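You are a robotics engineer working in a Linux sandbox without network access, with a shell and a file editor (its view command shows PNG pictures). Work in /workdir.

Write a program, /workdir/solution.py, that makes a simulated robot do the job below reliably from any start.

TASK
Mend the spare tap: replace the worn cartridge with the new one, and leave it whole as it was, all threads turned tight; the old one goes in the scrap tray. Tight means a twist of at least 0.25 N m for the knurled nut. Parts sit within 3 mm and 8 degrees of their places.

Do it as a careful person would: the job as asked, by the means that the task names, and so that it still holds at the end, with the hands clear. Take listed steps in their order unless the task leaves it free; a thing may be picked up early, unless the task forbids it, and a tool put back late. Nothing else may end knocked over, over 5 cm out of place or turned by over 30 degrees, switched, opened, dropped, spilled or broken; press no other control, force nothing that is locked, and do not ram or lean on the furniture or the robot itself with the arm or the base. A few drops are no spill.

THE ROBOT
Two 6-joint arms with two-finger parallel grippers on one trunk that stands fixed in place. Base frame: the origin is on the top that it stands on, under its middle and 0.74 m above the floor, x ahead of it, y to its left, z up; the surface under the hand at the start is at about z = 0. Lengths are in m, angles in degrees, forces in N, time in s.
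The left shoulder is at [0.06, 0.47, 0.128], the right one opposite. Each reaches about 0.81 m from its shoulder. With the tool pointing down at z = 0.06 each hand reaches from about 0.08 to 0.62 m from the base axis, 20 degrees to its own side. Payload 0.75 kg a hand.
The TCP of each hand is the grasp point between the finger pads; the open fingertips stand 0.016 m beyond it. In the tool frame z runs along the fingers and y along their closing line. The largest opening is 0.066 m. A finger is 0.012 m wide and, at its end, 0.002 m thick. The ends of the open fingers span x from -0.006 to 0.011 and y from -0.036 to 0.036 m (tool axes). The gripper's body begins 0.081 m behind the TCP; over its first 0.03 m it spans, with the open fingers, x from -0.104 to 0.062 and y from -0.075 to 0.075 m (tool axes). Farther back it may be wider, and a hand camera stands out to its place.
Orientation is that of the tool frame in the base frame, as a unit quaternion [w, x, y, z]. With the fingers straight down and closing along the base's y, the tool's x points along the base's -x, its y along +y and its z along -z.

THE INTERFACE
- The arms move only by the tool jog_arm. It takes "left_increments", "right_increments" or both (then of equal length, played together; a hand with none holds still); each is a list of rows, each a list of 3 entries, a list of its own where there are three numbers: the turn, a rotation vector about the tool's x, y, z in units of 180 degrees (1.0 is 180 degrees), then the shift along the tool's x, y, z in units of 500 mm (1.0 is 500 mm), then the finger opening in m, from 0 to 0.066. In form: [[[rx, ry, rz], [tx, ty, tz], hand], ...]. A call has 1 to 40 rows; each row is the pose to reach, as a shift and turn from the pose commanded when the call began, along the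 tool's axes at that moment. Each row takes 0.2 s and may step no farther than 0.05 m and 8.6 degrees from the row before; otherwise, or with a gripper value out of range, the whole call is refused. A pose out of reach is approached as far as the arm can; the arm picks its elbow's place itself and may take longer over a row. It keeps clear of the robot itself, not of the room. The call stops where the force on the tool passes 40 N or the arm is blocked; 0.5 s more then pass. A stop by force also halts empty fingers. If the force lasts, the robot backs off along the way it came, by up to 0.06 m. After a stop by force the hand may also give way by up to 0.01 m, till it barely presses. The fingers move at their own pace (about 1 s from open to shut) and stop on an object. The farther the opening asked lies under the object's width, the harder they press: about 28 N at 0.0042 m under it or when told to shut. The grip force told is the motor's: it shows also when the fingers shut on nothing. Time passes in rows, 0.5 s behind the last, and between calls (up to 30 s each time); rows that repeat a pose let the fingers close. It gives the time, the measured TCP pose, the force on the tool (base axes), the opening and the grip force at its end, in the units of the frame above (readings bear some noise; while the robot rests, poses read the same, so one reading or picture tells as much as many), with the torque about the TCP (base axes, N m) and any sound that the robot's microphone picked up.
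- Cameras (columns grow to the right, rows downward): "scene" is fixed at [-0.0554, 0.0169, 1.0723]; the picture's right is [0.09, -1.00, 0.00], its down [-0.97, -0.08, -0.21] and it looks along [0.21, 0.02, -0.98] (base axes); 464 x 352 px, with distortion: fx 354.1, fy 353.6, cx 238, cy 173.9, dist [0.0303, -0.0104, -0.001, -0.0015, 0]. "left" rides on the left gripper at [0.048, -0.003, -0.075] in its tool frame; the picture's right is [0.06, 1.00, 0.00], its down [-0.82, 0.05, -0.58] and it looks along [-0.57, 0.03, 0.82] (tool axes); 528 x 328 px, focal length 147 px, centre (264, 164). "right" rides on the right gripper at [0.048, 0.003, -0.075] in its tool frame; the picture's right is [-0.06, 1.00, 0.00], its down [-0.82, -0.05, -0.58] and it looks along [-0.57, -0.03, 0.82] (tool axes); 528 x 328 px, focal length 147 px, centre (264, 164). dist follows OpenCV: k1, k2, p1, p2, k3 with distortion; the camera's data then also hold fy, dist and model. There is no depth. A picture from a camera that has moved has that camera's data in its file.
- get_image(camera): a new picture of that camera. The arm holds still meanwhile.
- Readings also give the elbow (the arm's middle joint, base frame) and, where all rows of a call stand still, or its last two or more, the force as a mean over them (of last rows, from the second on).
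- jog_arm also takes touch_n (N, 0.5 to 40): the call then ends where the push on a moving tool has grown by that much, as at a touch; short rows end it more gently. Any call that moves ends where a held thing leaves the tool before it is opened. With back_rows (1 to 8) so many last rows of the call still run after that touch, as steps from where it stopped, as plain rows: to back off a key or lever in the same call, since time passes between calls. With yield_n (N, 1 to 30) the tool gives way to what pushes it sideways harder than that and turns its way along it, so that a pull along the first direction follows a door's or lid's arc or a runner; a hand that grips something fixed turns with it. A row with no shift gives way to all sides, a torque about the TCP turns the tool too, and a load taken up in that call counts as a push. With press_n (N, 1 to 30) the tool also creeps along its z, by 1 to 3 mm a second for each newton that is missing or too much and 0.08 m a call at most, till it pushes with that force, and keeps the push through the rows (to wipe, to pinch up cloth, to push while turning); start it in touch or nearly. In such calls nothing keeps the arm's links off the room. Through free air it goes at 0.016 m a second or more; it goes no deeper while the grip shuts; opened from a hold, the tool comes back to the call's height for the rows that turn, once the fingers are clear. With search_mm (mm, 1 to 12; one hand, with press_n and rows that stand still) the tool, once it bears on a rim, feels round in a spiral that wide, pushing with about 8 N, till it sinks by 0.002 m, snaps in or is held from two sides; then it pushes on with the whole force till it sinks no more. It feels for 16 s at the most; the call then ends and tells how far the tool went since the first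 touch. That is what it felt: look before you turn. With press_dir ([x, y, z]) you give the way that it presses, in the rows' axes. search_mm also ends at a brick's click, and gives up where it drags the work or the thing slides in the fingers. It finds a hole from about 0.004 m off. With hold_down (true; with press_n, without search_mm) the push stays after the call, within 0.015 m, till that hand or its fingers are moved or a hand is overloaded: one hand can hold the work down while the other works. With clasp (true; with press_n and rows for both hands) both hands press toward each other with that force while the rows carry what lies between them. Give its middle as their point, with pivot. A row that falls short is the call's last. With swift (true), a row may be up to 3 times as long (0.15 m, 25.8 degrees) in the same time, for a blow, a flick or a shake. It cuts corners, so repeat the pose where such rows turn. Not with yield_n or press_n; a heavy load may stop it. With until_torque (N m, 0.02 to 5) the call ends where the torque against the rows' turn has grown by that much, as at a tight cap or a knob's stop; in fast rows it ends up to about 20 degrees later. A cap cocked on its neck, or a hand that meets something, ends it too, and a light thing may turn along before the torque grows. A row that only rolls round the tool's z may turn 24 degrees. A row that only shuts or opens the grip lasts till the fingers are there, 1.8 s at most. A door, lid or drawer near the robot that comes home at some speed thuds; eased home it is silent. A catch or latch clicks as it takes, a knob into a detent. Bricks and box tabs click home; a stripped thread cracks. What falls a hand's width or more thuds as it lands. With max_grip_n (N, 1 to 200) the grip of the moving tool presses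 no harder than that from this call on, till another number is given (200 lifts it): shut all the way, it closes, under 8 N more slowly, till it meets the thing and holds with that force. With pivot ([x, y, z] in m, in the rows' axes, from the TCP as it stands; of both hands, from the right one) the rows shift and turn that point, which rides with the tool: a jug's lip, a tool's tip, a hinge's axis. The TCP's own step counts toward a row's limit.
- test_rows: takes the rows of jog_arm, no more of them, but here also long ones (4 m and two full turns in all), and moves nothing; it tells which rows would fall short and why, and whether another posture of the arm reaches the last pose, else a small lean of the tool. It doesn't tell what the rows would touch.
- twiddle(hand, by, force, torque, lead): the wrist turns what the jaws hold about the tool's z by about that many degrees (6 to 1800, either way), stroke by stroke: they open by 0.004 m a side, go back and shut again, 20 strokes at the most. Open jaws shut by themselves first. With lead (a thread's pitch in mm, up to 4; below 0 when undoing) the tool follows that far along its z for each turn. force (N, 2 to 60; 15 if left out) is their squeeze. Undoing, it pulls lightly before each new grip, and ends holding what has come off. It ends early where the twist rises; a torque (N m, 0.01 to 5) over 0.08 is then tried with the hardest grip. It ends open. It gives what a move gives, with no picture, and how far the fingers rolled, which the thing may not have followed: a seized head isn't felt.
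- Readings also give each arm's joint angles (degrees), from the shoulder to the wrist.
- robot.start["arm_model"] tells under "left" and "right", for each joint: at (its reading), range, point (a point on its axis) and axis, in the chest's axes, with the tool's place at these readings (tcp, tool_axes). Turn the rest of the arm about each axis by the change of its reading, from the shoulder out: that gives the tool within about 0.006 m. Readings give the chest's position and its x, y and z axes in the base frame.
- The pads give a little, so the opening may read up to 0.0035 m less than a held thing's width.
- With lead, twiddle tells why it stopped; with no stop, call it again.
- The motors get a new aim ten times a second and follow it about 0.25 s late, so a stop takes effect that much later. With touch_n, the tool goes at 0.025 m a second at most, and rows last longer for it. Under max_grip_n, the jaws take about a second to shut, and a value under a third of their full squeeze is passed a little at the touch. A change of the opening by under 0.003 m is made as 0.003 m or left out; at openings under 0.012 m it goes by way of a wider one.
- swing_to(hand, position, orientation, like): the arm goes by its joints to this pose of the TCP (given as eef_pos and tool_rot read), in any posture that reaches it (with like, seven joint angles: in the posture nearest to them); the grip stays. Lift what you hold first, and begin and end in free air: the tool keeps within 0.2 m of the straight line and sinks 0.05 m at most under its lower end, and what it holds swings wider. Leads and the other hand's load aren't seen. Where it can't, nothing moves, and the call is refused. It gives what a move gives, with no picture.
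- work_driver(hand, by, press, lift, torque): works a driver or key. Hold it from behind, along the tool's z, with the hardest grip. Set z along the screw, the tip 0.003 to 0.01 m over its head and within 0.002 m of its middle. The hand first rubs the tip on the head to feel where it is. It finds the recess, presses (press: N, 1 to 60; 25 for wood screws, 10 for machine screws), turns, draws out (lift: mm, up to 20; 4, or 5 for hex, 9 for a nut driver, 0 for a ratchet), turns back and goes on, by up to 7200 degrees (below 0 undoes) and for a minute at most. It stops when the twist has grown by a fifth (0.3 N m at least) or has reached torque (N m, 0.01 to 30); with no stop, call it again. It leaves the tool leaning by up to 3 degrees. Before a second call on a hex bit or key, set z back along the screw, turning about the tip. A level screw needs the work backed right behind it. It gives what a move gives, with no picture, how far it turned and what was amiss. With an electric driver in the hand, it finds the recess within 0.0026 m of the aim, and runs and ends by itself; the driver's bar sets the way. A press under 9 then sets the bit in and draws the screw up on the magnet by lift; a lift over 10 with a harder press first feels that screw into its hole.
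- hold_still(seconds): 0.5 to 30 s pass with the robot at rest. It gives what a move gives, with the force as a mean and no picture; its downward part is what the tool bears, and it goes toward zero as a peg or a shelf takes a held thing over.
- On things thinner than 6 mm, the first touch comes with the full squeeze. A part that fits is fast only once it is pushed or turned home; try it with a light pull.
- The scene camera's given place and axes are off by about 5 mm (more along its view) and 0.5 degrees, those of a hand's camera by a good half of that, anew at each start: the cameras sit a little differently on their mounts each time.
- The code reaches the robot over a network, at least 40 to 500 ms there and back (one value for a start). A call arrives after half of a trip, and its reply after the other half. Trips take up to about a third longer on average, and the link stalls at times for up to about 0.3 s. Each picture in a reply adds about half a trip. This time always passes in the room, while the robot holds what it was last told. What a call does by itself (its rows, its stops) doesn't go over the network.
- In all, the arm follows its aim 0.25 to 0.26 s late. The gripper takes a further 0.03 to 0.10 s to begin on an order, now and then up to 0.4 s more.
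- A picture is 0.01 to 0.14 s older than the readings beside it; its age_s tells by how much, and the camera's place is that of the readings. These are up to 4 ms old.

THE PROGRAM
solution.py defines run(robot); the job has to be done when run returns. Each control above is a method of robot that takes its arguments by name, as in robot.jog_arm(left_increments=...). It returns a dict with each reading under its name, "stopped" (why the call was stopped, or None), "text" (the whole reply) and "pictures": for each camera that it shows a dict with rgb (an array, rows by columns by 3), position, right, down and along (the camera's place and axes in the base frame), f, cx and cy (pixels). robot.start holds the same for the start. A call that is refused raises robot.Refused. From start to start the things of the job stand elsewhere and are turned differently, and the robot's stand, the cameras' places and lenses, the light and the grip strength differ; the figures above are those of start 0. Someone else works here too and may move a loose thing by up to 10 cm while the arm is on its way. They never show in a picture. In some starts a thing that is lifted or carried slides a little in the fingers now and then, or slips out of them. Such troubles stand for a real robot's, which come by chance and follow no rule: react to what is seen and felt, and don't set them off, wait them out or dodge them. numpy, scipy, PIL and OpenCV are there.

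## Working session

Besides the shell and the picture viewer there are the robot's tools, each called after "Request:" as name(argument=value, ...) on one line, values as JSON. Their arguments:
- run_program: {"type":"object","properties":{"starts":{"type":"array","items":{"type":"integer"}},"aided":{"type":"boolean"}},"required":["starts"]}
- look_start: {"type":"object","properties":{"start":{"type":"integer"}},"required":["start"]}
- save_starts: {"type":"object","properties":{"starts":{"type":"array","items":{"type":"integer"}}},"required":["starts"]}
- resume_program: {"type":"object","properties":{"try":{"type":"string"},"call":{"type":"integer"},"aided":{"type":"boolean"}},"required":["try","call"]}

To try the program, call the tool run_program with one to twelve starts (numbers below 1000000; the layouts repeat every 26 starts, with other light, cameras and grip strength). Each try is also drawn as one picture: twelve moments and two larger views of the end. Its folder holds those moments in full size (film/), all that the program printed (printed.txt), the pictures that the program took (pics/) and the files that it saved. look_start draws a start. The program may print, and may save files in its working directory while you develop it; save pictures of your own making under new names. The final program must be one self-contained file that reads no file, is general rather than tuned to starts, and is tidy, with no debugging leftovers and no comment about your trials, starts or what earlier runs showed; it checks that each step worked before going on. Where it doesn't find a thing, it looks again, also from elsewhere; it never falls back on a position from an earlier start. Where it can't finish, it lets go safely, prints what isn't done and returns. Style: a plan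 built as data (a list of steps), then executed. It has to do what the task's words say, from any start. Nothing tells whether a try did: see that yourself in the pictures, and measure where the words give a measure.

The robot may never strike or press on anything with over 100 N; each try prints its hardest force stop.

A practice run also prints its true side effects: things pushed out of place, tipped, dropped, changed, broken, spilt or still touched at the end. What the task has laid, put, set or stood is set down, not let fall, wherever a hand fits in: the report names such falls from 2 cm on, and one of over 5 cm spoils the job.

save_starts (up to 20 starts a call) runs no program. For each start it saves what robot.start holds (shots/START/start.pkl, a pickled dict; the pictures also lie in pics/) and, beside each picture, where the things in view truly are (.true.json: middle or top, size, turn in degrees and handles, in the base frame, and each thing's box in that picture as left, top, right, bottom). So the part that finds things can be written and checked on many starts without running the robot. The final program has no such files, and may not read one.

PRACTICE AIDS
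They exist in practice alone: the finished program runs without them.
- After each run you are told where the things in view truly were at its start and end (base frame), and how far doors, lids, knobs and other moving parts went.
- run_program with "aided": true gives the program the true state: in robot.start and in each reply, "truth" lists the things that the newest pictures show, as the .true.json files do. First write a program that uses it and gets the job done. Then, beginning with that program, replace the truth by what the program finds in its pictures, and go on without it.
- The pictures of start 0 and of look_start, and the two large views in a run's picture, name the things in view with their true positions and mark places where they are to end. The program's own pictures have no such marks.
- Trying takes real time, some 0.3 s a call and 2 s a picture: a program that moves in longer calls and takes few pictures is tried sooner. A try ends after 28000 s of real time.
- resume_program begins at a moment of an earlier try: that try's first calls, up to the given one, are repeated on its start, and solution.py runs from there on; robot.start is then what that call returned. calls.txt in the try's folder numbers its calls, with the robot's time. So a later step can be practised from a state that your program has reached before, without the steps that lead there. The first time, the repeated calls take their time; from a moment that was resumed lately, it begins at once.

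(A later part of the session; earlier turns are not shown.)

```bash
cd /workdir; cat src/d_arm.py
```

```text
# ---------------------------------------------------------------- arms

OPEN = .066
TOUCH = 5.5  # N: more than the joints' friction shows
TUG = 11.
CRUISE = .24
TUCKED = .16  # near the shoulder, a higher hand would swing the elbow out over the table's edge


class Arm:
    """One arm with its hand and camera.

    The hand truly leans against what the motors read, and the camera sits a little off its given
    place. Both are measured in pictures, and pose is the reading with that lean put right.
    """

    def __init__(self, robot, side):
        start = robot.start
        self.robot, self.side = robot, side
        self.outward = 1 if side == 'left' else -1
        self.model = start['arm_model'][side]
        self.shoulder = np.add(start['chest position'], self.model['point'][1])
        joints = [self.model['point'][k] for k in (1, 3, 5)] + [self.model['tcp']]
        self.lengths = np.linalg.norm(np.diff(joints, axis=0), axis=1)
        self.lean, self.leaning = np.eye(3), True
        self.opening = OPEN
        self.part = self.hold = self.level = None
        self.note(start)
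        view = View(start['pictures'][side])
        view.camera = self.given_mount = inverse(self.reading) @ view.camera
        model = fingers(self.width)
        found = view.fit(view.slide(np.eye(4), model, .007).pose, model, [.0025] * 3 + [.3] * 3,
                         view.camera[:3, 3], np.eye(4), (5, 3, 2, 1.5))
        self.mount = inverse(found.pose) @ self.given_mount

    def note(self, reply):
        w, x, y, z = reply[f'{self.side}_tool_rot']
        self.reading = pose(Rotation.from_quat([x, y, z, w]).as_matrix(), reply[f'{self.side}_eef_pos'])
        self.width = reply[f'{self.side}_width']
        self.force = np.array(reply[f'{self.side}_force'])
        self.twist = reply[f'{self.side}_ft_torque'][2]
        self.angles = np.array(reply[f'{self.side}_joint angles'])
        self.reply = reply

    @property
    def pose(self):
        return pose(self.lean @ self.reading[:3, :3], self.reading[:3, 3])

    @property
    def height(self):
        return self.reading[2, 3]

    def look(self):
        view = View(self.robot.get_image(camera=self.side)['pictures'][self.side])
        self.reading = view.camera @ inverse(self.given_mount)
        view.camera = self.pose @ self.mount
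        view.hide(self.pose, fingers(self.width))
        return view

    def rows(self, changes):
        return {f'{self.side}_increments': [[(turn_of(change) / 180).tolist(), (change[:3, 3] * 2).tolist(), self.opening]
                                            for change in changes]}

    def changes(self, targets):
        return [inverse(self.reading) @ pose(self.lean.T @ target[:3, :3], target[:3, 3]) for target in targets]

    def play(self, changes, **options):
        """Runs rows, given as changes of the tool frame; tells whether they were stopped."""
        self.note(self.robot.jog_arm(**self.rows(changes), **options))
        stopped = self.reply['stopped'] or ''
        if self.part and self.reply[f'{self.side}_grip_force'] < 5:
            self.note(self.robot.hold_still(seconds=1))
        if self.part and (self.width < self.part.width - .005 or 'left the tool' in stopped):
            slip, self.part = Slip(self.part, self.pose @ self.hold), None
            self.grip(OPEN)
            raise slip
        return bool(stopped)

    def wrist(self, place):
        """Where the wrist is, seen from the shoulder, with the tool at place."""
        return carried(place, -UP * self.lengths[2]) - self.shoulder

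    def spans(self, place):
        """Whether the arm is long enough for a pose without being stretched out."""
        return np.linalg.norm(self.wrist(place)) < sum(self.lengths[:2]) - .012

    def within(self, place):
        """The nearest pose to place that the arm is long enough for."""
        while not self.spans(place):
            place = shift(*-.01 * self.wrist(place)[:2]) @ place
        return place

    def move(self, *waypoints, pace=.03, **options):
        """Goes straight from waypoint to waypoint, by at most pace a row."""
        targets = [self.pose]
        for waypoint in waypoints:
            start = targets[-1]
            change = inverse(start) @ waypoint
            count = math.ceil(max(np.linalg.norm(change[:3, 3]) / pace, np.linalg.norm(turn_of(change)) / 8, 1))
            targets += [between(start, waypoint, (row + 1) / count) for row in range(count)]
        changes = [np.eye(4)] + self.changes(targets[1:])
        return any(self.play([inverse(changes[first]) @ change for change in changes[first + 1:first + 41]], **options)
                   for first in range(0, len(changes) - 1, 40))

    def travel(self, target):
        """Goes over everything on the table and comes down to target; the joints' slack is then taken up."""
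        def above(place, least):
            tucked = np.linalg.norm(self.wrist(place)[:2]) < .31
            return shift(z=max(TUCKED if tucked else CRUISE, least) - place[2, 3]) @ place

        first, last = above(self.pose, self.height), above(target, target[2, 3] + .012)
        middle = between(first, last, .5)
        way = [first, shift(z=max(CRUISE - middle[2, 3], 0)) @ middle, last]
        if apart(first, last) < .04:
            way = [shift(z=max(self.height - target[2, 3], .012)) @ target]
        if self.move(*way) or self.move(target):
            raise Trouble(f'the {self.side} arm was stopped on its way')

    def grip(self, opening):
        self.opening = opening
        self.play([np.eye(4)])

    def lower(self, target, feel=0., play=.05):
        """Sinks to target, or by up to feel beyond it; tells whether something held the tool up.

        The last stretch is steered from the wrist, whose joints have the least slack, by at most play.
        """
        steered = np.zeros(3)
        while (left := self.height - target[2, 3] + feel) > .001:
            now = self.pose
            miss, roll = (target - now)[:3, 3] * [.7, .7, 0], turn_of(target @ inverse(now)) * .7
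            miss = np.clip(steered + miss, -play, play) - steered
            steered += miss
            if left > .02 + feel and play > .01:
                aim = shift(*miss - UP * min((left - feel) / 3, .012)) @ turn(roll, now[:3, 3]) @ now
            else:
                swing = np.degrees(np.cross(now[:3, 2], miss) / self.lengths[2])
                aim = (shift(z=-np.clip(left / 2, .0015, .003)) @ turn(swing, carried(now, -UP * self.lengths[2]))
                       @ turn(UP * roll[2] * (play > .01), now[:3, 3]) @ now)
            if self.move(aim) or self.force[2] > TOUCH:
                return True
        return False

    def rise(self, height, clear=.02):
        """Goes straight up to a height, steering till it has risen by clear; tells whether it came free."""
        start = self.pose
        for _ in range(8):
            if self.height < start[2, 3] + clear:
                self.move(shift(*(start - self.pose)[:2, 3] * .7, .007) @ self.pose)
                if self.force[2] < -TUG:
                    return False
        return not self.move(raised(start, height), pace=.012)

    def ease(self):
        """Takes the push off the tool."""
        for _ in range(8):
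            if self.force[2] > TOUCH:
                self.move(shift(z=np.clip(self.force[2] / 6000, .0015, .004)) @ self.pose)

    def press(self, force, **options):
        """Pushes straight down."""
        self.play([np.eye(4)] * 3, press_n=force, press_dir=(-self.pose[2, :3]).tolist(), **options)

    def roll(self, degrees, advance=0., pace=8., **options):
        """Rolls the tool about its own axis, and shifts it along that axis."""
        count = max(math.ceil(abs(degrees) / pace), 1)
        return self.play([shift(z=advance * share) @ turn(UP * degrees * share)
                          for share in np.arange(1, count + 1) / count], **options)

    def wind(self, angle):
        """Rolls the wrist to this angle from the middle of its range."""
        sense = np.sign(np.dot(self.model['axis'][6], self.model['tool_axes'][2]))
        self.roll(angle - sense * self.angles[6], pace=23.)

    def straighten(self, place):
        """Takes the hand's lean from a thing that must stand upright; gives that thing's pose put right."""
        correction = turn(lean_of(place), self.reading[:3, 3])
        self.lean = correction[:3, :3] @ self.lean
        self.leaning = np.linalg.norm(lean_of(place)) > 1.5
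        return correction @ place
```

```bash
cd /workdir; head -c 29000 src/e_job.py
```

```text
# ---------------------------------------------------------------- the job

Mark = namedtuple('Mark', 'name tint size height yaws least')
PLATE = Mark('tap', (5, 0, 0, 0, -1.1), (.12, .15), .015, range(-42, 43, 6), .15)
SCRAP = Mark('scrap tray', (0, 5, 0, 0, -.5), (.13, .11), .015, range(-45, 46, 15), .3)
FRESH = Mark('new cartridge', (5, 0, 0, 0, -1.5), (.03, .03), .02, [0], .15)
HOVER = .228
LIKELY, SURE, CERTAIN = .25, .4, .52  # shares of a model's edges that are found in the picture
TIGHT = .46  # N m: the twist asked for, the wrist's own friction and a margin
STROKE = 300
THREAD = 900  # a nut that stops after less of a turn is not down on the cartridge
NUDGES = [(0, 0), (.0015, 0), (-.0015, 0), (0, .0015), (0, -.0015)]


def grasp(place, height, yaw=0., pitch=0.):
    """The tool's pose for gripping a part that stands at place, at a height over its foot."""
    return place @ shift(z=height) @ pointing_down(yaw, pitch) @ shift(*-PAD)


def upright(place):
    return standing(place[:3, 3], yaw_of(place))


def opening_for(part):
    return min(part.width + .02, OPEN)


class Job:
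    """What is known of the tap and the loose things, and the steps of the repair."""

    def __init__(self, robot):
        self.left, self.right = Arm(robot, 'left'), Arm(robot, 'right')
        self.refusal = robot.Refused
        self.main = self.right  # the arm that works on the tap
        self.eye = None  # the arm that has last measured it
        self.mounted = [WORN] + STACK
        self.tap = None
        self.places = {}
        self.table = Table()
        self.turned = self.misses = 0

    # -------------------------------------------- the room

    def other(self, arm):
        return self.left if arm is self.right else self.right

    def nearer(self, place):
        return self.left if place[1, 3] > 0 else self.right

    def clear(self, arm):
        """Takes a hand out of the way."""
        home = shift(.3, .39 * arm.outward, .28) @ pointing_down()
        if np.linalg.norm((home - arm.pose)[:3, 3]) > .03:
            arm.travel(home)

    def things(self, but=None):
        """The poses and solids of the tap and of the loose parts."""
        return [(self.tap, tap_model(self.mounted))] + [(place, PARTS[name].solids) for name, place in self.places.items()
                                                        if not but or name != but.name]

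    def floor(self, place, doubt=0.):
        """The heights that the ground may have round a place: the table's, or that of the tap's plate."""
        plate = BODY[0].corners.max(0)
        outside = (abs(carried(inverse(self.tap), place[:3, 3])[:2]) - plate[:2]).max()
        return [.002] * int(outside >= -doubt) + [plate[2]] * int(outside < doubt)

    def is_free(self, tool, opening, part):
        """Whether the hand can come down to this pose without meeting anything known, but for part."""
        points = carried(tool, hand(opening))
        for place, solids in self.things(part):
            local = carried(inverse(place), points)
            for solid in solids:
                low, high = solid.corners.min(0), solid.corners.max(0)
                beneath = (local[:, :2] > low[:2] - .004).all(1) & (local[:, :2] < high[:2] + .004).all(1)
                if (beneath & (local[:, 2] < high[2] - .004)).any():
                    return False
        leaning_back = np.clip(cells_of(points - points[:, 2:] * [.5, 0, 0]), 0, np.subtract(TABLE.shape[:2], 1))
        return not self.table.tall(self.tap)[tuple(leaning_back[points[:, 2] < .26].T)].any()

    def pitch_for(self, arm, yaw):
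        """How far a hand has to swing its fingers ahead to reach over the tap."""
        for pitch in range(0, 55, 5):
            if arm.spans(raised(self.tap @ pointing_down(yaw, pitch), CRUISE + .01)):
                return pitch
        raise Trouble(f'the tap is out of the {arm.side} arm\'s reach')

    # -------------------------------------------- looking

    def look(self, arm, fresh=False):
        """Takes a picture; a part in the fingers is measured in it, and then left out."""
        view = arm.look()
        if arm.part:
            found = fit_held(view, arm.pose, arm.hold, arm.part, fresh)
            if found.support > LIKELY:
                arm.hold = found.pose
            view.hide(arm.pose @ arm.hold, arm.part.solids)
        return view

    def sightings(self, mark, outlooks):
        """Looks for a patch of colour from one outlook after the other."""
        for arm, x, y in outlooks:
            self.clear(self.other(arm))
            arm.travel(shift(x, y, .27) @ pointing_down(0, -8))
            view = self.look(arm)
            if mark is not PLATE:
                view.hide(self.tap, [Solid('plate', box((-.08, .08), (-.095, .095), (0, .02)))] + BODY[1:])
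            found = view.patch(mark.tint, mark.size, mark.height, mark.yaws)
            if found.support > mark.least:
                yield found.pose

    def find_tap(self):
        outlooks = [(self.right, .28, -.12), (self.left, .28, .12), (self.right, .2, -.22), (self.left, .36, .16)]
        for guess in self.sightings(PLATE, outlooks):
            arm = self.nearer(guess)
            self.clear(self.other(arm))
            arm.travel(arm.within(shift(guess[0, 3], guess[1, 3], .25) @ pointing_down()))
            found = fit_tap(arm.look(), guess, self.mounted, .05, np.arange(-48, 49, 6) - yaw_of(guess))
            if found.support > SURE:
                self.tap = arm.straighten(found.pose)
                self.main = self.nearer(self.tap)
                return
        raise Trouble('the tap is not to be seen')

    def over_tap(self, arm, yaw=0., pitch=0.):
        """Brings a hand to where its camera shows the whole tap."""
        self.clear(self.other(arm))
        hover = arm.within(raised(self.tap @ turn(UP * yaw) @ shift(-.004 * pitch) @ pointing_down(0, pitch), HOVER))
        change = inverse(hover) @ arm.pose
        if np.linalg.norm(change[:3, 3]) > .008 or np.linalg.norm(turn_of(change)) > 2:
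            arm.travel(hover)

    def see_tap(self, arm, yaw=0., pitch=0.):
        """Measures the tap, and the hand's lean by it; gives the picture."""
        reaches = iter([.012, .03, .12])
        reach = next(reaches)
        for _ in range(6):
            self.over_tap(arm, yaw, pitch)
            view = self.look(arm)
            guess, rise = (self.tap, .004) if arm.level is None else (raised(self.tap, arm.level), .0002)
            leans = (-5, 0, 5) if arm.leaning else (0,)
            found = best(fit_tap(view, turn((x, y, 0), arm.pose[:3, 3]) @ guess, self.mounted, reach,
                                 range(-30, 31, 6) if reach > .1 else (0,), rise) for x in leans for y in leans)
            if found.support < CERTAIN:
                reach = next(reaches, reach)
                continue
            before, self.tap = self.tap, arm.straighten(found.pose)
            view.camera, self.eye = arm.pose @ arm.mount, arm
            if apart(before, self.tap) < .012 and not arm.leaning:
                return view
            reach = .012
        raise Trouble('the tap does not look as it should')

    def map_table(self, arm=None, outlooks=((.24, .25, -8), (.35, .29, 0))):
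        arm = arm or self.main
        for x, y, pitch in outlooks:
            arm.travel(shift(x, y * arm.outward, .28) @ pointing_down(0, pitch))
            view = self.look(arm)
            view.hide(self.tap, tap_model(self.mounted))
            self.table.note(view)

    def look_down(self, arm, part, place, height, yaw=0.):
        """Takes a picture from over a place, with all that is known but this part left out."""
        self.clear(self.other(arm))
        tool = arm.within(standing([*place[:2, 3], height], yaw) @ pointing_down())
        while not self.is_free(shift(z=-.025) @ tool, OPEN, part):
            tool = arm.within(shift(z=.02) @ tool)
        arm.travel(tool)
        view = arm.look()
        for known, solids in self.things(part):
            view.hide(known, [solid for solid in solids if solid.name != 'plate'])
        return view

    def has_washer(self, view, place):
        """Whether the dark washer lies at place: a cartridge's top is blue or beige."""
        return abs(np.median(view.tints(carried(place, circle(.0135, WASHER.height)))[:, 0])) < .13

    def find_on_tap(self, arm, part):
        """The pose of a part that has fallen on to the tap, or None."""
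        self.over_tap(arm, *self.approach(arm, part))
        view = arm.look()
        found = fit_hanging(view, self.tap @ shift(z=part.seat), part)
        there = found.support > CERTAIN and (part is not WASHER or self.has_washer(view, found.pose))
        return found.pose if there else None

    def candidates(self, arm, part):
        """Where a part may have got to, seen from over its last place and from round the tap."""
        last = self.places[part.name]
        around = [self.tap @ shift(x, y * arm.outward) for x, y in ((0, .12), (-.08, 0), (0, -.12), (.1, .3), (-.05, .3))]
        for centre in [last] + around:
            view = self.look_down(arm, part, shift(-.06) @ centre, .2)
            yield from [place for support, place in likely_places(view, centre, part, self.floor)[:3] if support > SURE]

    def find_loose(self, arm, part, guess):
        """Looks closely at a place; gives the picture and the part's pose, or None."""
        view = self.look_down(arm, part, guess, .12)
        found = fit_loose(view, guess, part, .018, (-10, 0, 10) if part is HANDLE else (0,))
        return (view, upright(found.pose)) if found.support > CERTAIN else None

    # -------------------------------------------- taking and setting down

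    def approach(self, arm, part):
        """The hand's yaw and pitch at the tap for a part."""
        yaw = {NEW.name: -90, WORN.name: bearing(arm.shoulder, self.tap[:3, 3]) - yaw_of(self.tap)}.get(part.name)
        return (0, 0) if yaw is None else (yaw, self.pitch_for(arm, yaw))

    def take(self, arm, part, place, tool, opening, feel=0.):
        """Comes down on a part and grips it; with feel, the fingertips first find what it stands on."""
        arm.opening = opening
        if arm.lower(tool, feel):
            if arm.height > tool[2, 3] + .005 + feel / 3:
                arm.rise(arm.height + .05)
                raise Trouble(f'the fingers met something on their way to the {part.name}')
            place = shift(z=arm.height - tool[2, 3]) @ place
            arm.ease()
        arm.grip(0.)
        if abs(arm.width - part.width + .001) > .003:
            arm.grip(min(max(arm.width + .018, opening), OPEN))
            arm.rise(arm.height + .05)
            raise Trouble(f'the fingers did not get the {part.name}')
        arm.part, arm.hold = part, inverse(arm.pose) @ place
        arm.hold[1, 3] -= carried(arm.hold, UP * part.grip)[1]
        self.places.pop(part.name, None)
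        self.look(arm, True)
        return place

    def pull(self, arm, part, place, feel=0.):
        """Lifts a part off the tap; gives where it was found."""
        tool = grasp(standing(carried(place, UP * part.grip), yaw_of(self.tap)), 0, *self.approach(arm, part))
        arm.opening = .037 if part is RING else opening_for(part)
        if apart(tool, arm.pose) > .015:
            arm.travel(raised(tool, max(HOVER, tool[2, 3] + .03)))
        place = self.take(arm, part, place, tool, arm.opening, feel)
        if self.mounted and self.mounted[-1].name == part.name:
            self.mounted.pop()
        if not arm.rise(HOVER + .01, part.entry):
            arm.lower(tool, .005)
            self.release(arm)
            self.mounted.append(PARTS[part.name])
            raise Trouble(f'the {part.name} does not come off')
        return place

    def release(self, arm, height=HOVER):
        arm.ease()
        part, arm.part = arm.part, None
        top = (arm.pose @ arm.hold)[2, 3] + part.height
        arm.grip(opening_for(part))
        arm.rise(height, top + TIPS - arm.height)

    def set_down(self, arm, place):
        """Stands the held part at place, by touch."""
        part, target = arm.part, place @ inverse(arm.hold)
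        arm.travel(shift(z=.05) @ target)
        self.look(arm)
        target = raised(target, max((place @ inverse(arm.hold))[2, 3], TIPS))
        if not arm.lower(target, .02) or arm.height > target[2, 3] + .012:
            arm.rise(arm.height + .05, 0)
            self.table.block(place)
            raise Trouble(f'the {part.name} does not come to rest where it should')
        foot = (arm.pose @ arm.hold)[:3, 3]
        self.places[part.name] = standing([*foot[:2], place[2, 3]], yaw_of(arm.pose @ arm.hold))
        self.release(arm, max(arm.height + .05, part.height + .04))

    def park(self, arm):
        """Stands the held part on a free spot of the table."""
        for outlooks in (), ((.24, .25, -8), (.35, .29, 0)), ((.3, .15, 0), (.3, .4, 0)):
            self.map_table(arm, outlooks)
            spot = self.table.spot(arm, arm.part, self.tap, self.things())
            if spot is not None:
                return self.set_down(arm, spot)
        raise Trouble(f'there is no room for the {arm.part.name}')

    def grasps(self, arm, part, place, view):
        """The hand's yaws and pitches with which a standing part can be taken, the best first."""
        around = np.vstack([circle(max(part.width, .03) / 2 + gap, 0) for gap in (.008, .016, .024)])
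        view.hide(place, part.solids)
        ground = np.median(view.tints(carried(place, around)), 0)
        landing = box(np.linspace(-.012, .012, 7), np.outer([-1, 1], part.width / 2 + np.arange(.004, .026, .003)).flat, [0])
        turns = (0, 180) if part is HANDLE else range(-180, 180, 90) if part is NEW else range(-180, 180, 15)
        usual_yaw, usual_pitch = self.approach(arm, part) if part is NEW else (0, 0)
        options = []
        for yaw in turns:
            clutter = np.sum(~alike(view.tints(carried(place @ turn(UP * yaw), landing)) - ground)) / len(landing)
            for pitch in {usual_pitch, 0, 20, 35, -20}:
                tool = grasp(place, self.grip_height(part), yaw, pitch)
                if arm.spans(shift(z=.05) @ tool) and self.is_free(tool, opening_for(part), part):
                    twisted = abs(wrapped(yaw_of(place) + yaw - bearing(arm.shoulder, place[:3, 3])))
                    cost = (max(clutter - .06, 0) * 400 * (part.height < .05) + abs(wrapped(yaw - usual_yaw)) / 10
                            + (pitch != usual_pitch) * (30 + abs(pitch)) + max(twisted - 150, 0) * 10)
                    options.append((cost, yaw, pitch))
        return [option[1:] for option in sorted(options)]

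    def grip_height(self, part):
        """Where a standing part is gripped: a cartridge from its top, all else with the fingertips on the ground."""
        return part.grip if part.height > .05 else TIPS - PAD[2]

    def pick(self, arm, part, view, place):
        """Takes a standing part; tells whether it is held as it has to be at the tap."""
        if part is NEW:
            place = self.rib_at(arm, view, place)
        elif part is not HANDLE:
            place = standing(place[:3, 3])
        options = self.grasps(arm, part, place, view)
        if not options:
            raise Trouble(f'there is no way to take the {part.name}')
        yaw, pitch = options[self.misses // 2 % len(options)]
        if not part.keyed:
            place, yaw = place @ turn(UP * yaw), 0
        height = self.grip_height(part)
        arm.opening = opening_for(part)
        arm.travel(shift(z=part.height - height + .035) @ grasp(place, height, yaw, pitch))
        found = fit_loose(arm.look(), place, part, .008)
        if found.support < SURE:
            raise Trouble(f'the {part.name} is not where it was seen')
        place = standing(found.pose[:3, 3], yaw_of(found.pose if part is HANDLE else place))
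        self.take(arm, part, place, grasp(place, height, yaw, pitch), arm.opening, .009 if part.height < .05 else 0.)
        arm.move(shift(z=.05) @ arm.pose, pace=.012)
        return (yaw, pitch) == (self.approach(arm, part) if part is NEW else (0, 0))

    def rib_at(self, arm, view, place):
        """The new cartridge's pose by its rib, which is looked for from several sides."""
        for yaw in -30, -120, 60, None:
            rib = rib_of(view, place)
            if rib.support > .1 or yaw is None:
                break
            view = self.look_down(arm, NEW, place, .125, yaw)
            place = fit_loose(view, place, NEW, .012).pose
        if rib.support < .1:
            raise Trouble('the new cartridge\'s rib is not to be seen')
        return rib.pose

    def fetch(self, arm, part):
        """Takes a loose part, wherever it has got to; tells whether it is held as it has to be at the tap."""
        last = self.places[part.name]
        arm.opening = OPEN
        seen = apart(last, self.tap) > .05 and self.find_loose(arm, part, raised(last, self.floor(last)[0]))
        if not seen and (place := self.find_on_tap(arm, part)) is not None:
            self.pull(arm, part, place)
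            return True
        seen = seen or next(filter(None, (self.find_loose(arm, part, guess) for guess in self.candidates(arm, part))), None)
        if not seen:
            raise Trouble(f'the {part.name} is not to be seen')
        self.places[part.name] = seen[1]
        return self.pick(arm, part, *seen)

    # -------------------------------------------- taking apart

    def get(self, arm, part):
        """Takes the topmost part from the tap, or from where it has fallen."""
        if part.name in self.places:
            self.fetch(arm, part)
        elif not arm.part:
            self.see_tap(arm, *self.approach(arm, part))
            seat = self.mounted[-1].seat
            place = self.pull(arm, part, self.tap @ shift(z=seat), .006 if part is RING else 0.)
            if part is RING:
                arm.level = place[2, 3] - seat

    def take_off(self, part):
        if self.mounted[-1] is NUT is part:
            self.undo_nut()
        self.get(self.main, part)
        self.park(self.main)

    def around_nut(self, arm):
        self.see_tap(arm)
        arm.opening = OPEN
        if arm.lower(self.tap @ shift(z=NUT.seat + .013 + PAD[2]) @ pointing_down()):
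            arm.rise(HOVER)
            raise Trouble('the fingers met something on their way to the nut')

    def grip_nut(self, arm, angle):
        """Takes a new grip on the nut, with the wrist wound to this angle."""
        if arm.opening < OPEN:
            arm.grip(OPEN)
        arm.wind(angle)
        arm.grip(0.)
        if abs(arm.width - NUT.width) > .003:
            self.leave_nut(arm)
            raise Trouble('the fingers did not get the nut')

    def leave_nut(self, arm):
        arm.grip(OPEN)
        arm.wind(0)
        arm.rise(HOVER)

    def undo_nut(self):
        arm = self.main
        self.around_nut(arm)
        for _ in range(5):
            self.grip_nut(arm, STROKE / 2)
            arm.roll(-STROKE, -PITCH * STROKE / 360)
        self.leave_nut(arm)
        self.mounted[-1], self.turned = LOOSE_NUT, 0

    def find_tray(self):
        arm = self.right
        tray = next(self.sightings(SCRAP, [(arm, .21, -.24), (arm, .28, -.3), (arm, .26, -.14)]), None)
        if tray is None:
            raise Trouble('the scrap tray is not to be seen')
        return tray

    def scrap(self):
        arm = self.right
        tray = self.find_tray()
        if not self.is_scrapped(tray):
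            self.get(arm, WORN)
            way = (tray[:3, 3] - arm.shoulder) * [1, 1, 0]
            tool = inverse(arm.hold)
            further = np.clip(.24 + .2 * np.linalg.norm(tool[:2, 2]) - np.linalg.norm(way), 0, .025)
            yaw = bearing(arm.shoulder, tray[:3, 3]) - yaw_of(tool @ inverse(pointing_down()))
            self.set_down(arm, standing(tray[:3, 3] + UP * .004 + way / np.linalg.norm(way) * further, yaw))
            if not self.is_scrapped(self.find_tray()):
                raise Trouble('the worn cartridge is not in the scrap tray')

    def is_scrapped(self, tray):
        """Whether the worn cartridge is seen in the tray."""
        last = self.places.get(WORN.name)
        if last is None or apart(last, tray) > .045:
            return False
        return bool(self.find_loose(self.right, WORN, raised(last, .004)))

    # -------------------------------------------- rebuilding

    def find_new(self):
        arm = self.left
        self.see_tap(arm, *self.approach(arm, NEW))
        for guess in self.sightings(FRESH, [(arm, .22, .2), (arm, .2, .12), (arm, .24, .3)]):
            found = fit_loose(self.look_down(arm, NEW, guess, .125, -30), raised(guess, .004), NEW, .025)
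            if found.support > SURE:
                self.places[NEW.name] = upright(found.pose)
                return
        raise Trouble('the new cartridge is not to be seen')

    def aim(self, arm, part):
        """Brings the held part over the tap and measures both; gives the tool's pose with the part seated."""
        seat = shift(z=part.seat)
        arm.travel(raised(self.tap @ seat @ inverse(arm.hold), CRUISE if part is NEW else HOVER))
        view, model = self.look(arm), tap_model(self.mounted)
        spread = [.003, .003, .001 if arm.level is None else .0001, .5, .5, 1]
        found = view.fit(view.slide(self.tap, model, .006).pose, model, spread, carried(self.tap, UP * .14))
        if found.support < SURE:
            self.see_tap(arm, *self.approach(arm, part))
            raise Trouble('the tap is not where it was')
        self.tap = shift(*carried(found.pose, UP * .14) - carried(self.tap, UP * .14)) @ self.tap
        return self.tap @ seat @ inverse(arm.hold)

    def seat(self, arm, part, target):
        """Feels the held part down to its seat; tells whether it got there."""
        def home():
            return arm.height < target[2, 3] + part.slack

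        if not arm.lower(shift(z=part.entry) @ target):
            arm.lower(target, .007, .002)
        if not home() and part in (NEW, LOOSE_NUT, HANDLE) and arm.height < target[2, 3] + part.entry + .008:
            arm.press(8., search_mm=4)
            for yaw in (4, -8, 12, -16, 8) if part.keyed else ():
                if not home():
                    arm.move(turn(UP * yaw, (arm.pose @ arm.hold)[:3, 3]) @ arm.pose)
                    arm.lower(target, .007, 0.)
        return home()

    def put_on(self, part):
        arm = self.left if part is NEW else self.main
        if self.mounted[-1:] != [part]:
            if not arm.part:
                if arm.leaning or arm is not self.eye:
                    self.see_tap(arm, *self.approach(arm, part))
                if not self.fetch(arm, part):
                    self.park(arm)
                    if not self.fetch(arm, part):
                        self.park(arm)
                        raise Trouble(f'the {part.name} cannot be taken as it has to be held')
            for nudge in NUDGES:
                if self.seat(arm, part, self.aim(arm, part) @ shift(*nudge)):
                    break
                arm.rise(HOVER, part.entry / 2)
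            else:
                self.park(arm)
                raise Trouble(f'the {part.name} does not go on')
            self.mounted.append(part)
            self.release(arm)
        self.check_top(arm)

    def check_top(self, arm):
        """Looks whether the topmost part is on its seat."""
        part = self.mounted[-1]
        try:
            view = self.see_tap(arm, *self.approach(arm, part))
            model = only(tap_model(self.mounted), part.solids[0].name)
            found = view.fit(self.tap, model, [.0007, .0007, .0007, .1, .1, 3], carried(self.tap, UP * .15), reaches=(2, 1.5))
            there = self.has_washer(view, self.tap @ shift(z=part.seat)) if part is WASHER else found.support > .45
        except Trouble:
            there = False
        if not there:
            self.places[self.mounted.pop().name] = self.tap
            raise Trouble(f'the {part.name} is not on its seat')

    def do_up_nut(self):
        arm = self.main
        self.around_nut(arm)
        for _ in range(9):
            self.grip_nut(arm, -STROKE / 2)
            start = arm.angles[6]
            snug = arm.roll(STROKE, PITCH * STROKE / 360, until_torque=.12)
            self.turned += abs(arm.angles[6] - start)
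            if snug and self.tighten(arm, TIGHT if self.turned > THREAD else TIGHT / 2):
                break
        else:
            self.leave_nut(arm)
            raise Trouble('the knurled nut does not get tight')
        self.leave_nut(arm)
        if self.turned <= THREAD:
            self.undo_nut()
            raise Trouble('the knurled nut has jammed on its thread')
        self.mounted[-1] = NUT

    def tighten(self, arm, twist):
        """Turns the nut on by small steps; tells whether the twist got there."""
        self.grip_nut(arm, -60)
        for _ in range(25):
            arm.play([turn(UP * 3)] * 2)
            if arm.twist > twist:
                return True
        return False

    def snap_dome(self):
        arm = self.main
        arm.grip(.03)
        self.see_tap(arm)
        heard = ''
        if arm.lower(self.tap @ shift(z=DOME.seat + DOME.height + TIPS) @ pointing_down() @ shift(-PAD[0]), .006):
            for force in 15, 20, 25, 30, 30:
                if 'snap' not in heard:
                    arm.press(force)
                    heard += arm.reply['text']
        arm.ease()
        arm.rise(HOVER)
        if 'snap' not in heard:
            raise Trouble('the dome cover does not snap home')

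    # -------------------------------------------- going through the plan

    def attempt(self, step):
        """Carries out a step, anew after each mishap; tells whether it is done."""
        for self.misses in range(8):
            try:
                step.action(self, *step.arguments)
                return True
            except (Trouble, self.refusal) as trouble:
                print(f'{step.words}: {trouble}')
                if isinstance(trouble, Slip):
                    self.places[trouble.part.name] = upright(trouble.place)
        return False

    def stand_back(self):
        """Puts down what is still held and takes both hands clear."""
        for arm in self.left, self.right:
            if arm.part:
                self.attempt(Step(f'put down the {arm.part.name}', lambda job: arm.part and job.park(arm)))
            self.attempt(Step('stand back', Job.clear, [arm]))


Step = namedtuple('Step', 'words action arguments', defaults=((),))
PLAN = [Step('find the tap', Job.find_tap),
        Step('look for room on the table', Job.map_table),
        Step('take off the mixer handle', Job.take_off, [HANDLE]),
        Step('take off the dome cover', Job.take_off, [DOME]),
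        Step('take off the limiter ring', Job.take_off, [RING]),
        Step('undo the knurled nut', Job.undo_nut),
        Step('take off the knurled nut', Job.take_off, [NUT]),
        Step('take off the thrust washer', Job.take_off, [WASHER]),
        Step('put the worn cartridge in the scrap tray', Job.scrap),
        Step('find the new cartridge', Job.find_new),
        Step('put in the new cartridge', Job.put_on, [NEW]),
        Step('put on the thrust washer', Job.put_on, [WASHER]),
        Step('put on the knurled nut', Job.put_on, [LOOSE_NUT]),
        Step('turn the knurled nut tight', Job.do_up_nut),
        Step('put on the limiter ring', Job.put_on, [RING]),
        Step('put on the dome cover', Job.put_on, [DOME]),
        Step('push the dome cover home', Job.snap_dome),
        Step('put on the mixer handle', Job.put_on, [HANDLE])]


def run(robot):
    job = Job(robot)
    left = list(PLAN)
    while left and job.attempt(left[0]):
        left.pop(0)
    job.stand_back()
    print('Not done: ' + '; '.join(step.words for step in left) if left else 'The tap is mended.')
```

```bash
cd /workdir; cat dev/hook.py; cat build.sh; cat ev; cat lg; cat ed.py; cat tmp/off.py; ls; ls tmp
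```

```text
import pickle, time, base64, zlib, traceback, random
np.set_printoptions(precision=1, suppress=True, linewidth=220, floatmode='fixed')
LOGF = open('log.txt', 'w')
_print = print
def log(*a): _print(*a, file=LOGF, flush=True)
def print(*a): log('!!', *a); _print('#%d' % JOB[0].left.robot.n, *a)
CALLS = []
class Spy:
    def __init__(s, robot, n=0): s.r = robot; s.n = n; s.start = robot.start; s.Refused = robot.Refused; s.pic = None; s.truth = None; s.clock = 0
    def __getattr__(s, name):
        def call(**kw):
            s.n += 1; r = getattr(s.r, name)(**kw); s.kw = {k: v for k, v in kw.items() if 'increments' not in k}
            if name == 'get_image': s.pic = r['pictures'][kw['camera']]; s.truth = r.get('truth')
            if name in ('jog_arm', 'hold_still'): CALLS.append((s.n, {k: v[-1] if 'increments' in k else v for k, v in kw.items()}, {k: v for k, v in r.items() if k not in ('pictures', 'truth')}))
            if name == 'test_rows': log('  #%d test' % s.n, r['text'][:200])
            s.clock = r.get('clock', s.clock)
            return r
        return call
def brief(a, tag=''):
    L = a.reply; h = a.side; P = a.pose
    extra = [l for l in L['text'].split('\n') if not l.startswith(('left_', 'right_', 'chest', 'clock', 'right joints', 'left joints', 'stops so far'))]
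    log('  #%d %.0fs %s%s' % (a.robot.n, L['clock'], h[0], tag), P[:3, 3] * 1000, 'yaw %.1f' % yaw_of(P @ inverse(pointing_down())), 'lean', lean_of(P @ turn([180, 0, 0]))[:2], 'F', L[h + '_force'], 'Tz', L[h + '_ft_torque'][2], 'w %.1f' % (L[h + '_width'] * 1000), 'g', L[h + '_grip_force'], a.robot.kw or '', extra or '')
_note = Arm.note
def note(a, r):
    _note(a, r)
    if hasattr(a, 'mount'): brief(a)
Arm.note = note
_look = Arm.look
JOB = [None]
NAMED = dict(PARTS, loose=LOOSE_NUT)
def pname(p): return 'loose' if p is LOOSE_NUT else p.name
def state(job):
    d = {k: v for k, v in job.__dict__.items() if k not in ('refusal', 'left', 'right', 'main', 'table', 'mounted', 'eye')}
    d['main'] = job.main.side; d['eye'] = job.eye and job.eye.side; d['mounted'] = [pname(p) for p in job.mounted]; d['table'] = {k: np.packbits(v) for k, v in job.table.__dict__.items()}
    for h in ('left', 'right'): d[h] = {k: (pname(v) if k == 'part' and v else v) for k, v in getattr(job, h).__dict__.items() if k not in ('robot', 'reply')}
    return d
def restore(robot, d):
    job = Job.__new__(Job); job.__dict__.update(d); job.refusal = robot.Refused
    for h in ('left', 'right'):
        a = Arm.__new__(Arm); a.level = None; a.__dict__.update(d[h]); a.robot = robot; a.part = NAMED.get(a.part); setattr(job, h, a)
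    job.main = getattr(job, d['main']); job.eye = d['eye'] and getattr(job, d['eye']); job.mounted = [NAMED[n] for n in d['mounted']]; job.table = Table()
    for k, v in d['table'].items(): setattr(job.table, k, np.unpackbits(v)[:TABLE[..., 0].size].reshape(TABLE.shape[:2]).astype(bool))
    return job
LAST = {}
def look(a):
    v = _look(a); s = a.robot; LAST['arm'] = a
    pickle.dump(dict(pic=s.pic, truth=s.truth, side=a.side, pose=a.pose, mount=a.mount, width=a.width, state=state(JOB[0]) if JOB[0] else None), open('v%03d.pkl' % s.n, 'wb'))
    log('  #%d look' % s.n, '; '.join('%s %s y%s t%s' % (t['name'].split()[-1] if 'cartridge' not in t['name'] else t['name'].split()[0], [round(x * 1000) for x in t['centre']], t.get('yaw'), t.get('tilt')) for t in s.truth or [] if 'centre' in t and t['name'].split()[-1] not in ('leaflet', 'napkin', 'basket') and t['name'] != 'parts tray'))
    return v
Arm.look = look
def logged(name):
    f = globals()[name]
    def g(*a, **k):
        r = f(*a, **k); P = r.pose
        log('     %s %.2f' % (name, r.support), P[:3, 3] * 1000, 'yaw %.1f' % yaw_of(P), 'lean', lean_of(P)[:2], *(['top', carried(P, UP * .15) * 1000, 'armlean', turn_of(pose(LAST['arm'].lean))[:2]] if name == 'fit_tap' else []))
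        FITS.append((LAST['arm'].robot.n, name, P, r.support, [x.name for x in a if isinstance(x, Part)])); pickle.dump(FITS, open('fits.pkl', 'wb'))
        return r
    globals()[name] = g
FITS = []
for _n in [n for n in globals() if n.startswith(('fit_', 'rib_')) and n != 'fit_near']: logged(_n)
def traced(name):
    f = getattr(Job, name)
    def g(job, *a, **k):
        log('   > %s' % name, *[x.name if isinstance(x, Part) else x.side for x in a if isinstance(x, (Part, Arm))])
        r = f(job, *a, **k)
        if name in ('has_washer', 'seat', 'fetch', 'tighten', 'is_scrapped'): log('   < %s' % name, r)
        if name == 'grasps': log('   < grasps', r[:4])
        if name == 'has_washer': log('     tint %.3f' % np.median(a[0].tints(carried(a[1], circle(.0135, WASHER.height)))[:, 0]))
        return r
    setattr(Job, name, g)
for _n in 'see_tap has_washer find_on_tap find_loose take pull release set_down park grasps pick fetch aim seat check_top tighten is_scrapped'.split(): traced(_n)
RESUME = None; UNTIL = 99; EXTRA = None
def run(robot):
    first = 0
    if RESUME:
        n, first, d = pickle.loads(zlib.decompress(base64.b64decode(RESUME))); robot = Spy(robot, n); job = restore(robot, d)
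    else:
        robot = Spy(robot); job = Job(robot)
    JOB[0] = job
    try:
        for number, step in list(enumerate(PLAN))[first:UNTIL]:
            log('== step %d at call %d: %s' % (number, robot.n, step.words)); pickle.dump((robot.n, number, state(job)), open('s%02d.pkl' % number, 'wb'))
            if not job.attempt(step):
                print('GAVE UP'); break
        pickle.dump((robot.n, min(UNTIL, len(PLAN)), state(job)), open('s%02d.pkl' % min(UNTIL, len(PLAN)), 'wb'))
        if EXTRA: EXTRA(job)
        elif UNTIL == 99: job.stand_back()
    except Exception:
        log(traceback.format_exc()); _print(traceback.format_exc()[-900:])
    pickle.dump((CALLS, robot.start.get('arm_model')), open('calls.pkl', 'wb'))
    _print('END', robot.n, 'clock %.0f' % robot.clock)
#!/bin/bash
# build.sh [state file] [until] [extra file] [first step for a v file]
cd /workdir
cat src/*.py dev/hook.py > solution.py
if [ -n "$1" ] && [ "$1" != - ]; then python3 -c "
import sys,zlib,base64,pickle
d=pickle.load(open('$1','rb'))
if isinstance(d,dict): d=(int('$1'.split('/v')[-1][:-4]),${4:-99},d['state'])
print('RESUME = %r' % base64.b64encode(zlib.compress(pickle.dumps(d))).decode()); print('call', d[0], file=sys.stderr)" >> solution.py; fi
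[ -n "$2" ] && echo "UNTIL = $2" >> solution.py
[ -n "$3" ] && [ "$3" != - ] && cat $3 >> solution.py
python3 -m py_compile solution.py
#!/bin/bash
# ev RUN: per try, the calls per step, the seat results, the weak fits and all mishaps
python3 - "$@" <<'P'
import sys,re,glob
for d in sorted(glob.glob('/workdir/runs/%s*'%sys.argv[1])):
    out=[];n=0;step=None;cur=[]
    for l in open(d+'/log.txt'):
        m=re.match(r'\s*#(\d+)',l)
        if m: n=int(m.group(1))
        m=re.match(r'== step (\d+) at call (\d+)',l)
        if m: out.append('\n  ' * 0 + '|%s@%s'%m.groups()); continue
        if l.startswith('!!'): out.append('#%d!%s'%(n,l.split(': ',1)[-1].strip()))
        if '< seat False' in l: out.append('MISS#%d'%n)
        m=re.match(r'\s+(fit_\w+|rib_of) ([\d.]+)',l)
        if m and len(sys.argv)>2 and (m.group(1)!='fit_tap'): out.append('%s%s'%(m.group(1)[4],m.group(2)[1:]))
        if 'tint' in l: out.append(l.strip().replace(' ',''))
        if 'stopped' in l and 'torque' not in l: out.append('STOP#%d'%n)
    print(d.split('/')[-1],' '.join(out),'END',n)
P
#!/bin/bash
# lg run_dir [keep words]: the log, with only the named things of the truth
python3 - "$@" <<'P'
import sys,re,glob
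d=glob.glob('/workdir/runs/%s*'%sys.argv[1])[0]; keep=sys.argv[2].split(',') if len(sys.argv)>2 else []
lo,hi=(int(sys.argv[3]),int(sys.argv[4])) if len(sys.argv)>4 else (0,9999); n=0
for l in open(d+'/log.txt'):
    l=l.rstrip(); m=re.match(r'\s*#(\d+)',l)
    if m: n=int(m.group(1))
    if not lo<=n<=hi: continue
    if ' look ' in l:
        a,b=l.split(' look ',1); l=a+' look '+'; '.join(t for t in b.split('; ') if t.split(' ')[0] in keep)
    l=re.sub(r", 'press_dir': \[[^]]*\]",'',l)
    print(re.sub(r' +',' ',l).replace('[ ','[')[:330])
P
def edit(p,*pairs):
    p='/workdir/src/'+p if '/' not in p else p
    s=open(p).read()
    for a,b in pairs:
        assert s.count(a)==1,(s.count(a),a)
        s=s.replace(a,b)
    open(p,'w').write(s)
def between(p,a,b,new):
    p='/workdir/src/'+p
    s=open(p).read(); assert s.count(a)==1,(s.count(a),a); i=s.index(a); j=s.index(b,i+1) if b else len(s)
    open(p,'w').write(s[:i]+new+s[j:])
import sys, pickle, glob, json, time
from PIL import Image
for _f in sorted(glob.glob('/workdir/src/*.py')): exec(open(_f).read())
np.set_printoptions(precision=2,suppress=True,linewidth=220,floatmode='fixed',sign=' ')
def qpose(rd,h):
    q=rd[h+'_tool_rot']; return pose(Rotation.from_quat([q[1],q[2],q[3],q[0]]).as_matrix(),rd[h+'_eef_pos'])
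def overlay(v,rgb,items,s=3,box=(150,10,380,230),title=''):
    im=((rgb/255.)**.7*255).astype(np.uint8); im=cv2.resize(im,None,fx=s,fy=s,interpolation=cv2.INTER_CUBIC)
    for place,solids in items:
      P,px,nr,ct=v.edges(place,solids)
      if not len(P): continue
      ms,ws=v.nearest_edge(px,nr,ct,1.5)
      for q,m,w in zip(px,ms,ws):
        c=(0,255,0) if w>.25 and abs(m)<.5 else (255,255,0) if w>.25 and abs(m)<1 else (255,0,255)
        cv2.circle(im,tuple(np.round(((q+.5)*s-.5)*8).astype(int)),7,c,-1,cv2.LINE_AA,3)
    im=np.ascontiguousarray(im[box[1]*s:box[3]*s,box[0]*s:box[2]*s]); cv2.putText(im,title,(3,14),0,.5,(0,255,255),1); return im
def grid(ims,n,out='/workdir/tmp/a.png'):
    h=max(i.shape[0] for i in ims); w=max(i.shape[1] for i in ims)
    W=np.zeros((h*((len(ims)+n-1)//n),w*n,3),np.uint8)
    for k,i in enumerate(ims): W[k//n*h:k//n*h+i.shape[0],k%n*w:k%n*w+i.shape[1]]=i
    Image.fromarray(W).save(out)
def start_truth(s):
    T={}
    for f in glob.glob(f'/workdir/shots/{s%26}/pics/*.true.json'):
        for t in json.load(open(f))['things']:
            if 'centre' in t: T[t['name']]=t
    y=T['spare tap']['yaw']+90; a=np.array(T['spare tap']['centre'][:2])+.03*np.array([np.cos(np.radians(y)),np.sin(np.radians(y))])
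    P={k:standing([*t['centre'][:2],0],t.get('yaw',0)+90) for k,t in T.items()}; P['tap']=standing([*a,0],y); return P
def load(f):
    d=pickle.load(open(f,'rb')); v=View(d['pic']); v.camera=d['pose']@d['mount']; v.hide(d['pose'],fingers(d['width'])); v.rgb=d['pic']['rgb']; v.d=d; v.tool=d['pose']; return v
def looks(run,s): return sorted(glob.glob(f'/workdir/runs/{run:03d}_start{s}/v*.pkl'))
__pycache__
build.sh
dev
ed.py
ev
lg
pics
runs
shots
solution.py
src
src_v020
src_v030
src_v033
start0
tmp
D.pkl
a.png
b.png
c1.py
c2.py
c3.py
dims.py
el.py
f1.py
g1.py
hands.png
j1.py
j2.py
k1.py
k2.py
k3.py
k4.py
k5.py
lay.py
m1.py
m2.py
m3.py
moves.py
n1.py
n2.py
n3.py
n4.py
n5.py
n6.py
o1.py
o2.py
off.py
p1.py
p2.py
p3.py
p4.py
p5.py
p6.py
p7.py
q1.py
q2.py
q3.py
q4.py
q5.py
s2.py
s3.py
s4.py
s5.py
scenes0.png
scenes1.png
scenes2.png
t1.py
t2.py
v.py
x1.py
x2.py
```

View /workdir/start0/pics/000_scene.png

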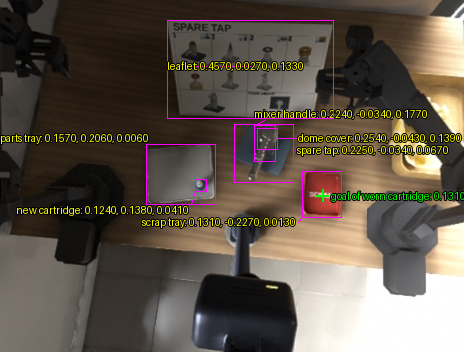

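```bash
cd /workdir; ls runs | tr '\n' ' '; echo; grep -l "left the" runs/*/log.txt runs/*/printed.txt 2>/dev/null | tr '\n' ' '; echo; ./ev 033 | cut -c1-900
```

```text
002_start1 004_start0 005_start0 006_start0 007_start0 008_start0 009_start0 010_start0 011_start0 011_start12 011_start23 011_start5 012_start0 013_start0 014_start0 015_start0 016_start0 017_start0 017_start12 017_start5 018_start26 018_start27 018_start28 018_start29 018_start30 018_start31 018_start38 018_start40 018_start41 018_start45 018_start46 018_start49 019_start28 019_start36 019_start38 019_start40 019_start41 019_start43 019_start45 019_start49 020_start26 020_start28 020_start38 020_start49 021_start28 021_start31 021_start49 022_start49 023_start49 024_start49 025_start49 026_start49 027_start49 028_start49 029_start49 030_start50 030_start51 030_start52 030_start53 030_start54 030_start55 030_start56 030_start57 030_start58 030_start59 030_start60 030_start61 031_start62 031_start63 031_start64 031_start65 032_start62 032_start63 032_start64 033_start65 033_start66 033_start67 033_start68 033_start69 033_start70 033_start71 033_start72 033_start73 033_start74 033_start75 033_start76 
runs/020_start28/log.txt runs/022_start49/log.txt runs/027_start49/log.txt runs/030_start50/log.txt runs/030_start51/log.txt runs/030_start57/log.txt runs/030_start61/log.txt runs/033_start65/log.txt runs/033_start66/log.txt runs/033_start69/log.txt runs/033_start73/log.txt runs/010_start0/printed.txt runs/020_start28/printed.txt runs/022_start49/printed.txt runs/030_start50/printed.txt runs/030_start51/printed.txt runs/030_start57/printed.txt runs/030_start61/printed.txt runs/033_start65/printed.txt runs/033_start66/printed.txt runs/033_start69/printed.txt runs/033_start73/printed.txt 
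033_start65 |0@0 |1@8 |2@14 |3@53 |4@103 |5@144 |6@185 |7@234 |8@274 |9@330 |10@344 |11@391 STOP#415 #416!the thrust washer has left the fingers tint0.351 tint-0.005 |12@471 STOP#513 |13@523 |14@571 |15@620 |16@687 |17@710 END 754
033_start66 |0@0 |1@8 |2@14 |3@56 |4@109 |5@151 |6@193 |7@241 |8@281 |9@337 |10@351 STOP#383 |11@391 STOP#417 #418!the thrust washer has left the fingers #448!the thrust washer is not to be seen #490!the thrust washer is not to be seen #523!the thrust washer is not to be seen #565!the thrust washer is not to be seen #601!the thrust washer is not to be seen #640!the thrust washer is not to be seen #673!the thrust washer is not to be seen #673!!! GAVE UP END 675
033_start67 |0@0 |1@8 |2@14 |3@54 |4@105 |5@148 |6@191 |7@238 |8@280 |9@336 |10@350 STOP#381 |11@389 tint0.002 |12@442 |13@495 |14@547 |15@590 |16@657 |17@683 END 734
033_start68 |0@0 |1@10 |2@16 |3@58 |4@106 |5@148 |6@191 |7@237 |8@279 |9@339 |10@350 STOP#383 |11@391 tint-0.023 |12@437 |13@489 |14@539 |15@584 |16@647 |17@677 MISS#718 MISS#747 STOP#762 MISS#773 MISS#802 #845!the mixer handle is not on its seat #915!the mixer handle is not to be seen STOP#979 #979!the left arm was stopped on its way STOP#979 #1012!there is no way to take the mixer handle STOP#1071 #1071!the left arm was stopped on its way STOP#1071 STOP#1141 #1141!the left arm was stopped on its way STOP#1141 STOP#1214 #1214!the left arm was stopped on its way STOP#1214 #1256!there is no way to take the mixer handle #1256!!! GAVE UP END 1258
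033_start69 |0@0 |1@8 |2@14 STOP#34 #35!the mixer handle has left the fingers |3@89 |4@137 |5@178 |6@223 |7@267 |8@307 |9@361 |10@375 |11@424 tint0.025 |12@479 |13@527 |14@575 |15@620 |16@685 |17@712 STOP#736 #737!the mixer handle has left the fingers #815!the mixer handle is not to be seen #893!the mixer handle is not to be seen #971!the mixer handle is not to be seen #1049!the mixer handle is not to be seen #1127!the mixer handle is not to be seen #1205!the mixer handle is not to be seen #1283!the mixer handle is not to be seen #1283!!! GAVE UP END 1285
033_start70 |0@0 |1@8 |2@14 |3@52 |4@102 |5@143 |6@187 |7@232 |8@276 |9@329 |10@343 |11@391 tint-0.002 |12@441 |13@495 |14@545 |15@591 |16@653 |17@680 END 728
033_start71 |0@0 |1@8 |2@14 |3@58 |4@106 |5@149 |6@191 |7@236 |8@280 |9@335 |10@350 STOP#379 |11@400 tint-0.044 |12@450 |13@500 |14@547 |15@591 |16@655 |17@679 #764!the mixer handle cannot be taken as it has to be held #846!the mixer handle cannot be taken as it has to be held #933!the mixer handle cannot be taken as it has to be held #1017!the mixer handle cannot be taken as it has to be held #1100!the mixer handle cannot be taken as it has to be held #1225!the fingers did not get the mixer handle #1342!the fingers did not get the mixer handle #1462!the fingers did not get the mixer handle #1462!!! GAVE UP END 1464
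033_start72 |0@0 |1@8 |2@14 |3@53 |4@99 |5@142 |6@184 |7@229 |8@275 |9@328 |10@342 STOP#372 |11@381 tint0.035 |12@433 |13@485 |14@535 |15@580 |16@643 |17@669 #761!the mixer handle cannot be taken as it has to be held #850!the mixer handle cannot be taken as it has to be held #938!the fingers met something on their way to the mixer handle #969!the fingers met something on their way to the mixer handle #1044!the fingers met something on their way to the mixer handle #1121!the fingers met something on their way to the mixer handle #1136!the mixer handle is not where it was seen #1142!the mixer handle is not where it was seen #1142!!! GAVE UP END 1144
033_start73 |0@0 |1@8 |2@14 |3@56 |4@104 STOP#125 #126!the limiter ring has left the fingers |5@170 |6@210 |7@255 |8@292 |9@348 |10@359 STOP#389 |11@397 #418!the fingers did not get the thrust washer tint-0.067 |12@462 MISS#491 STOP#512 MISS#512 MISS#526 MISS#539 MISS#566 #591!the knurled nut does not go on |13@647 |14@700 |15@748 |16@808 |17@834 STOP#877 END 887
033_start74 |0@0 |1@8 |2@14 |3@56 |4@105 |5@145 |6@191 |7@236 |8@279 |9@334 |10@345 |11@394 tint0.000 |12@445 |13@499 |14@548 |15@594 MISS#632 |16@682 |17@709 END 758
033_start75 |0@0 |1@10 |2@16 |3@59 |4@108 |5@152 |6@193 |7@238 |8@278 |9@333 |10@344 #366!the fingers did not get the new cartridge |11@412 tint-0.030 |12@458 |13@512 |14@562 |15@608 |16@673 |17@700 END 750
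033_start76 |0@0 |1@8 |2@14 |3@54 |4@106 |5@147 |6@192 |7@239 |8@281 |9@333 |10@347 |11@396 tint-0.053 |12@444 #459!the fingers met something on their way to the knurled nut STOP#502 |13@512 |14@560 |15@606 |16@666 |17@695 END 744
```

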